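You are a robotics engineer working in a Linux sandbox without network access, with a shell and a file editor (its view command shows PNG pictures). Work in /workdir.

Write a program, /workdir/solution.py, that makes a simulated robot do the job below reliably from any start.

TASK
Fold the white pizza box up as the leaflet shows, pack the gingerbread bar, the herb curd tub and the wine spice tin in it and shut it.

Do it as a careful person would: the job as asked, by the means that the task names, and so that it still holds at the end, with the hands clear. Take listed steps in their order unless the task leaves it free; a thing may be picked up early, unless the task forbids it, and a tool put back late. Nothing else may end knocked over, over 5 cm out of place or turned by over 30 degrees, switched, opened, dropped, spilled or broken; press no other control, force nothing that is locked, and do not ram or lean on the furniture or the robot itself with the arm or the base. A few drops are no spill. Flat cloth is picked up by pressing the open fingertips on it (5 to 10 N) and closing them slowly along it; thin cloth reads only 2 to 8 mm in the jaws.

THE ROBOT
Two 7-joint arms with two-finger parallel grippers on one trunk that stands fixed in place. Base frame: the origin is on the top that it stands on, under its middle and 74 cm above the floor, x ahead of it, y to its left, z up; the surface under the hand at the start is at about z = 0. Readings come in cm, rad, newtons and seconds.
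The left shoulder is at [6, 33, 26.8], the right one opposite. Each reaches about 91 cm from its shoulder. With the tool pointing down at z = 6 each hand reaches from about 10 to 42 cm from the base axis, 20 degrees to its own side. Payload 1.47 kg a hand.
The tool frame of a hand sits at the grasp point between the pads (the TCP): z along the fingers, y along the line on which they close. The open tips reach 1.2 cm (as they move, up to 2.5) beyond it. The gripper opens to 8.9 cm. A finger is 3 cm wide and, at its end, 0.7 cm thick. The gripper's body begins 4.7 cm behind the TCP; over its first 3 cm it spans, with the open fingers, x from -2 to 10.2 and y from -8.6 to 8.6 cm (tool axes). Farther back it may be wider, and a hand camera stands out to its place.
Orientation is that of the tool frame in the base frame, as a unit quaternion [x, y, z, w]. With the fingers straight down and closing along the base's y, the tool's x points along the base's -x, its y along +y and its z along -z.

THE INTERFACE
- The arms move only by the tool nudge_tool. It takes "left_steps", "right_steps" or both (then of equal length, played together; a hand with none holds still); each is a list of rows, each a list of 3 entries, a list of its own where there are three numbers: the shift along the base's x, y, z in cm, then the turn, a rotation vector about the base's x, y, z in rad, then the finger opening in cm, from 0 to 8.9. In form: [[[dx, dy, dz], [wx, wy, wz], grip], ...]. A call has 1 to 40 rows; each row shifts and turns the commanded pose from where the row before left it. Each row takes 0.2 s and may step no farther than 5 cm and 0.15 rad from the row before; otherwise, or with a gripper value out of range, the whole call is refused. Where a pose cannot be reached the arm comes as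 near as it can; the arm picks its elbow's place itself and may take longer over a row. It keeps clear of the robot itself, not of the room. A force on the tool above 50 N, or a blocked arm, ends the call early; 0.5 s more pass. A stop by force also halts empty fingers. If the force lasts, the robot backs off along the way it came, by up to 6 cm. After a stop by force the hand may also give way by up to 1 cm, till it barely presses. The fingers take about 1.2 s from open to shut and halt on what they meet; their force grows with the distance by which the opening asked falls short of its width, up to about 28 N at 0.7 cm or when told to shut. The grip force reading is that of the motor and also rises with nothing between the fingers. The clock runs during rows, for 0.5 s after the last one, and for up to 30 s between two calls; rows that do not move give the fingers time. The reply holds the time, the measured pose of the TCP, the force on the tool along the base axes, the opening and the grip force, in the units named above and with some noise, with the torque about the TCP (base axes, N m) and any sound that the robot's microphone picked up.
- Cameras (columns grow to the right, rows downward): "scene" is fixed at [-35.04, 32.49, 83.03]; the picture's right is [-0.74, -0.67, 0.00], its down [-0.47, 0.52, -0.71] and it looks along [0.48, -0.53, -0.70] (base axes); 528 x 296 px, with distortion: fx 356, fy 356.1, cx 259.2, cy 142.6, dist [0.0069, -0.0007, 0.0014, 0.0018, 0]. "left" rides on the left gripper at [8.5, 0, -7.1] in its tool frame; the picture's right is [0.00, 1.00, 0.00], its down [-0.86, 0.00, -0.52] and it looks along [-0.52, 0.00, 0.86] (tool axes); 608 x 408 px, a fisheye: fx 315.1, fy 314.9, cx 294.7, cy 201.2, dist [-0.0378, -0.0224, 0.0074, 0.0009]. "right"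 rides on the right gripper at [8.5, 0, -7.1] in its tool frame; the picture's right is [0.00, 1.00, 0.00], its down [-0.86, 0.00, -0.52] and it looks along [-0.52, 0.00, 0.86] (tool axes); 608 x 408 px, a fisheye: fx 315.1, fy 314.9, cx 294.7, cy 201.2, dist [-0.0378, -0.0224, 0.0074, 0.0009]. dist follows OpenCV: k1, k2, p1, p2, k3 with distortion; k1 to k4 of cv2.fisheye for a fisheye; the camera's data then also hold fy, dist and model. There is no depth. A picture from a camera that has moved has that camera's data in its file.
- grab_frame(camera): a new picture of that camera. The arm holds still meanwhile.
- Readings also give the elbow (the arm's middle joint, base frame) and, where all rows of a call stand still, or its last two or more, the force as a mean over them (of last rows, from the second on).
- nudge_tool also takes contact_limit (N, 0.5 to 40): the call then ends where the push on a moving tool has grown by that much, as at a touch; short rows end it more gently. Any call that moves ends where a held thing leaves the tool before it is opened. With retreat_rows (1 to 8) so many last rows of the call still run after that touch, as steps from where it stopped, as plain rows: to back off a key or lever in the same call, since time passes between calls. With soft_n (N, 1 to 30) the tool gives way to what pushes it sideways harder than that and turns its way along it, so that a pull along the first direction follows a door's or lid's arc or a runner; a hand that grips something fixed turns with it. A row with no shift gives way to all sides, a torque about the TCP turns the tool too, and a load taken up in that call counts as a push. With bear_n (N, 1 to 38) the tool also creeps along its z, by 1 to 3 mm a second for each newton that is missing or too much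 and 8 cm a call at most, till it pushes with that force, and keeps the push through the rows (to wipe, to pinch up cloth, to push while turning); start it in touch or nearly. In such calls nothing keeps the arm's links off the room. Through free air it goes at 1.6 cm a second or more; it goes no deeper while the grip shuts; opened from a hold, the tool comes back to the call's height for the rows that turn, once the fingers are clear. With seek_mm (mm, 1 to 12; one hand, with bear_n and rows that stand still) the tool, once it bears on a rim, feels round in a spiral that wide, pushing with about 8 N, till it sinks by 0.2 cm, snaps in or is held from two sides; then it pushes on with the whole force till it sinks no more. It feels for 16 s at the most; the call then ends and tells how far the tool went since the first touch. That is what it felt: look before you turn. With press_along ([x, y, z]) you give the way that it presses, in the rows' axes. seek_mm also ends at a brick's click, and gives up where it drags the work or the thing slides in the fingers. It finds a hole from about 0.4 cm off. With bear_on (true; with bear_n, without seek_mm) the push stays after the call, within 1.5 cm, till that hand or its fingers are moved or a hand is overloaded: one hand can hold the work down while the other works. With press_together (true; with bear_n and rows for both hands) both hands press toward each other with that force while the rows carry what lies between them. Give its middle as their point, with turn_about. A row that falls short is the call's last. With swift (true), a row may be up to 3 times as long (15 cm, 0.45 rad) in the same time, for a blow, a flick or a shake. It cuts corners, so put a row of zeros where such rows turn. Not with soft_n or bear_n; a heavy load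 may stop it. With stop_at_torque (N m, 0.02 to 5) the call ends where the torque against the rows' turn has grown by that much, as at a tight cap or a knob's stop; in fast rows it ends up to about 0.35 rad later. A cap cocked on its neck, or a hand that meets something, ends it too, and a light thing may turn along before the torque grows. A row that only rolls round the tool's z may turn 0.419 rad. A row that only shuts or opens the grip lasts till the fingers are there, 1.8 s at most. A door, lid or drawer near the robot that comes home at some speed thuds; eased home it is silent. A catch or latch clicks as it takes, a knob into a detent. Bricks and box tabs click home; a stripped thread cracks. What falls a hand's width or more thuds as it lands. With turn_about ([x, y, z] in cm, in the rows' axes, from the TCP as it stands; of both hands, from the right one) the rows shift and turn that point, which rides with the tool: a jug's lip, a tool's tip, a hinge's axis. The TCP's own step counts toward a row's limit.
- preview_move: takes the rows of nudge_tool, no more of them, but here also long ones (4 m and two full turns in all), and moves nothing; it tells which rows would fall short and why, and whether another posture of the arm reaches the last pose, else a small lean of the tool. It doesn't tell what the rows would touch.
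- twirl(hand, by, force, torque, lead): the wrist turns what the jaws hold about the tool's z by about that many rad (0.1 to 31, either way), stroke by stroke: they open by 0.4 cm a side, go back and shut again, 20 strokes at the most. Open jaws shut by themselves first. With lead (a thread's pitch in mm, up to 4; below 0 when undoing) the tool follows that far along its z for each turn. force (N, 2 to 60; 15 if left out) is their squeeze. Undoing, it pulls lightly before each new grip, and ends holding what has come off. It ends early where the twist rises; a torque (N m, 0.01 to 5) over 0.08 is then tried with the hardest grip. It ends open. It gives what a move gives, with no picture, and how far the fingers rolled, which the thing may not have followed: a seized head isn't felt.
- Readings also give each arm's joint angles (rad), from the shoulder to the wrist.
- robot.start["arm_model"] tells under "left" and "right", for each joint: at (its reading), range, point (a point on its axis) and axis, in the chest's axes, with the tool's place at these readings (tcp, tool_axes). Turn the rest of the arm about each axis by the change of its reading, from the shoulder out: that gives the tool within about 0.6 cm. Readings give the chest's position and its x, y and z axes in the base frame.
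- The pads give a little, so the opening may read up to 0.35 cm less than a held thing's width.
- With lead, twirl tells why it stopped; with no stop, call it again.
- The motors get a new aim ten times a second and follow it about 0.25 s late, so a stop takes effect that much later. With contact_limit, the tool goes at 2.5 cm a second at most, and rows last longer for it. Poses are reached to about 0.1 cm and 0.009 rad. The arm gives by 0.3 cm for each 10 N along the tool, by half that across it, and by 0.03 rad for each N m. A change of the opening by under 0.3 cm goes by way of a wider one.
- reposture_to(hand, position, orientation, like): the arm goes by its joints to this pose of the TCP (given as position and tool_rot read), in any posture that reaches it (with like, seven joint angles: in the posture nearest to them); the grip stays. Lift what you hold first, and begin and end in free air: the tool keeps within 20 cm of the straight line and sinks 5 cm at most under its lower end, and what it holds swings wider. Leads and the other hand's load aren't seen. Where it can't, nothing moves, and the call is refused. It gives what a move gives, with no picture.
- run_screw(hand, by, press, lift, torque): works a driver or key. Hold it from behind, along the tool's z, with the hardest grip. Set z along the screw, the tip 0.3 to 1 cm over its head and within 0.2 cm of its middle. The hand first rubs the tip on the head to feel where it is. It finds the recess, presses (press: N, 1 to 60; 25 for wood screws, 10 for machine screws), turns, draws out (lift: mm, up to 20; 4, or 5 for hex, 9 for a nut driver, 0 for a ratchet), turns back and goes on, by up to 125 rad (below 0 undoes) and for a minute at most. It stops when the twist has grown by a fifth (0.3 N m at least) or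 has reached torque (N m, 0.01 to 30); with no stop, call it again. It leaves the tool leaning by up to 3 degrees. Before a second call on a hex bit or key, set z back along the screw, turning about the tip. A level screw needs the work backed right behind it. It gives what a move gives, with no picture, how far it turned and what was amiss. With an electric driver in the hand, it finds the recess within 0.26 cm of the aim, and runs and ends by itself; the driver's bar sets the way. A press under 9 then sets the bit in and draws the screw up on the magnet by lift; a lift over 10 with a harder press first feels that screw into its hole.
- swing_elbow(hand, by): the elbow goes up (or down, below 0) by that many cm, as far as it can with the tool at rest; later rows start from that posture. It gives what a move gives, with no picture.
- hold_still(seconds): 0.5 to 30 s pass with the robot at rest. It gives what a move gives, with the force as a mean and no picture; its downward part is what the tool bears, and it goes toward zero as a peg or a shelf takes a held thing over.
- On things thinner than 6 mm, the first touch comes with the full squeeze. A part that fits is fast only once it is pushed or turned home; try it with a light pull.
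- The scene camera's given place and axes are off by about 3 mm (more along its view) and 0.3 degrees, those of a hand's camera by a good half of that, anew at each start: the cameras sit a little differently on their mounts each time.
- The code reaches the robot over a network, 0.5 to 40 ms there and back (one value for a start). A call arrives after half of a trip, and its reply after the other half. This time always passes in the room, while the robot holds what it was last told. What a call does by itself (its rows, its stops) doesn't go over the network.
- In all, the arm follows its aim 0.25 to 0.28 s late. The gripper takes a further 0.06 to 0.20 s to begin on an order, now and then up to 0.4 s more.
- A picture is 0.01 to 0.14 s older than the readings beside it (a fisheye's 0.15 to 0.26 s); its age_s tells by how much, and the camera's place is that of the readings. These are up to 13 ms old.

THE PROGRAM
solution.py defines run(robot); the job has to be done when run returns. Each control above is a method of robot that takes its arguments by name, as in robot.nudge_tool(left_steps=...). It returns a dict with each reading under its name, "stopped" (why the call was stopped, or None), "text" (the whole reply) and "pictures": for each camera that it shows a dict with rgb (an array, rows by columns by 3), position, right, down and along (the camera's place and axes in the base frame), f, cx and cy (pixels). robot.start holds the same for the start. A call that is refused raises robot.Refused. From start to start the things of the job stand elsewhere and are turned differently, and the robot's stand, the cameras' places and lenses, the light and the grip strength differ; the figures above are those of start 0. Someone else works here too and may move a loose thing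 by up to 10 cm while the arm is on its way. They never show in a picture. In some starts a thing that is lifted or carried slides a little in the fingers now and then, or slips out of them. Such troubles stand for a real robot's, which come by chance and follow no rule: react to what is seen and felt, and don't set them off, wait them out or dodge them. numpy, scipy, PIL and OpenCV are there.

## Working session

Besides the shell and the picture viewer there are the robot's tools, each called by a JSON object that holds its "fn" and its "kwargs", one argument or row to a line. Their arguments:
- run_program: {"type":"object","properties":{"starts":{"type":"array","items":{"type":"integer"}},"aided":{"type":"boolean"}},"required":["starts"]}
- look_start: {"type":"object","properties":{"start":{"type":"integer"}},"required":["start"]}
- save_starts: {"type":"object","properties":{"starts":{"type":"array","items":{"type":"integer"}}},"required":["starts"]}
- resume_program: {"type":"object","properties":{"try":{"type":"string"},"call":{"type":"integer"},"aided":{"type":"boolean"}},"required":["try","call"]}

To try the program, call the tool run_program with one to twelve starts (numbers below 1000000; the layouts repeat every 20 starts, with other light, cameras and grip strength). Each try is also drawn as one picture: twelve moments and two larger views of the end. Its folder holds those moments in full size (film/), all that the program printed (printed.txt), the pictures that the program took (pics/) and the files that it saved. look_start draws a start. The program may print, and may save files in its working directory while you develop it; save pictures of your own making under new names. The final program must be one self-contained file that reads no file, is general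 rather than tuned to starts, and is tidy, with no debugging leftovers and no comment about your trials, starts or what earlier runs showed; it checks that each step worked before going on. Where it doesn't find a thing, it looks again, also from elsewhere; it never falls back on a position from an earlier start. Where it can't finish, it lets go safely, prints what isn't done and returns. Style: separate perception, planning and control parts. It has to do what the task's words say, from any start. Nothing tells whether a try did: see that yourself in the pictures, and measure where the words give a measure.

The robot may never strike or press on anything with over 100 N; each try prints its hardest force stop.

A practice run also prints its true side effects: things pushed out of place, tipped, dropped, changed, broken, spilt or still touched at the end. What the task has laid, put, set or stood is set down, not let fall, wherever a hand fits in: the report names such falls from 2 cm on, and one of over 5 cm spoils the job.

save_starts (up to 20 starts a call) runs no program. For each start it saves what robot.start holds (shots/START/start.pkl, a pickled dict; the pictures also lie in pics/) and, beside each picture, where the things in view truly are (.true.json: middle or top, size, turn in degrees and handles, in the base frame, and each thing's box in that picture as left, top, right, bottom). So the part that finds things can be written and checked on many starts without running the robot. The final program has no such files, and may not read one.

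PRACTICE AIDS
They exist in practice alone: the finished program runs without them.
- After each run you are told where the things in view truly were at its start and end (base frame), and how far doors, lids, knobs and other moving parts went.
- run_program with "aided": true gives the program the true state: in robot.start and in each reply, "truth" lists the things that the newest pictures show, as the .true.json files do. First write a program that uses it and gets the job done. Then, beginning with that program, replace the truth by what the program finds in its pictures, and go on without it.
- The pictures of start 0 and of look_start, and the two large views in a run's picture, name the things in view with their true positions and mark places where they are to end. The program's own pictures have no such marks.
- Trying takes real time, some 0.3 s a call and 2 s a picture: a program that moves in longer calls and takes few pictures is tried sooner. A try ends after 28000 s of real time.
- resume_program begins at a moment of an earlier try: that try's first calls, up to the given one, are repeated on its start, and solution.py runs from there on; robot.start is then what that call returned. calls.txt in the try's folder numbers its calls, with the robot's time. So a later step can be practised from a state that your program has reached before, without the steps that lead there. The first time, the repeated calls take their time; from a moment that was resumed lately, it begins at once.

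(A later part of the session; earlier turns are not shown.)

```bash
cd /workdir; ls; ls dev runs | head -100
```

```text
dev
pics
runs
shots
solution.py
start0
tmp
dev:
base0.py
l.sh
layouts.py
lib.py
m.sh
mont.py
prim.py
rd.py
viz.py

runs:
002_start6
003_start6
004_start6
005_start6
006_start6
007_start6
008_start6
009_start6
010_start6
011_start6
012_start6
013_start6
014_start6
015_start6
016_start6
017_start8
018_start6
019_start6
020_start1
021_start1
022_start1
023_start1
024_start1
025_start1
026_start1
027_start1
028_start1
029_start1
030_start1
031_start1
032_start1
033_start1
034_start1
035_start1
036_start1
037_start1
038_start1
039_start1
040_start1
041_start1
042_start1
043_start1
044_start1
045_start1
046_start1
047_start1
048_start1
049_start1
050_start1
051_start1
052_start1
053_start1
```

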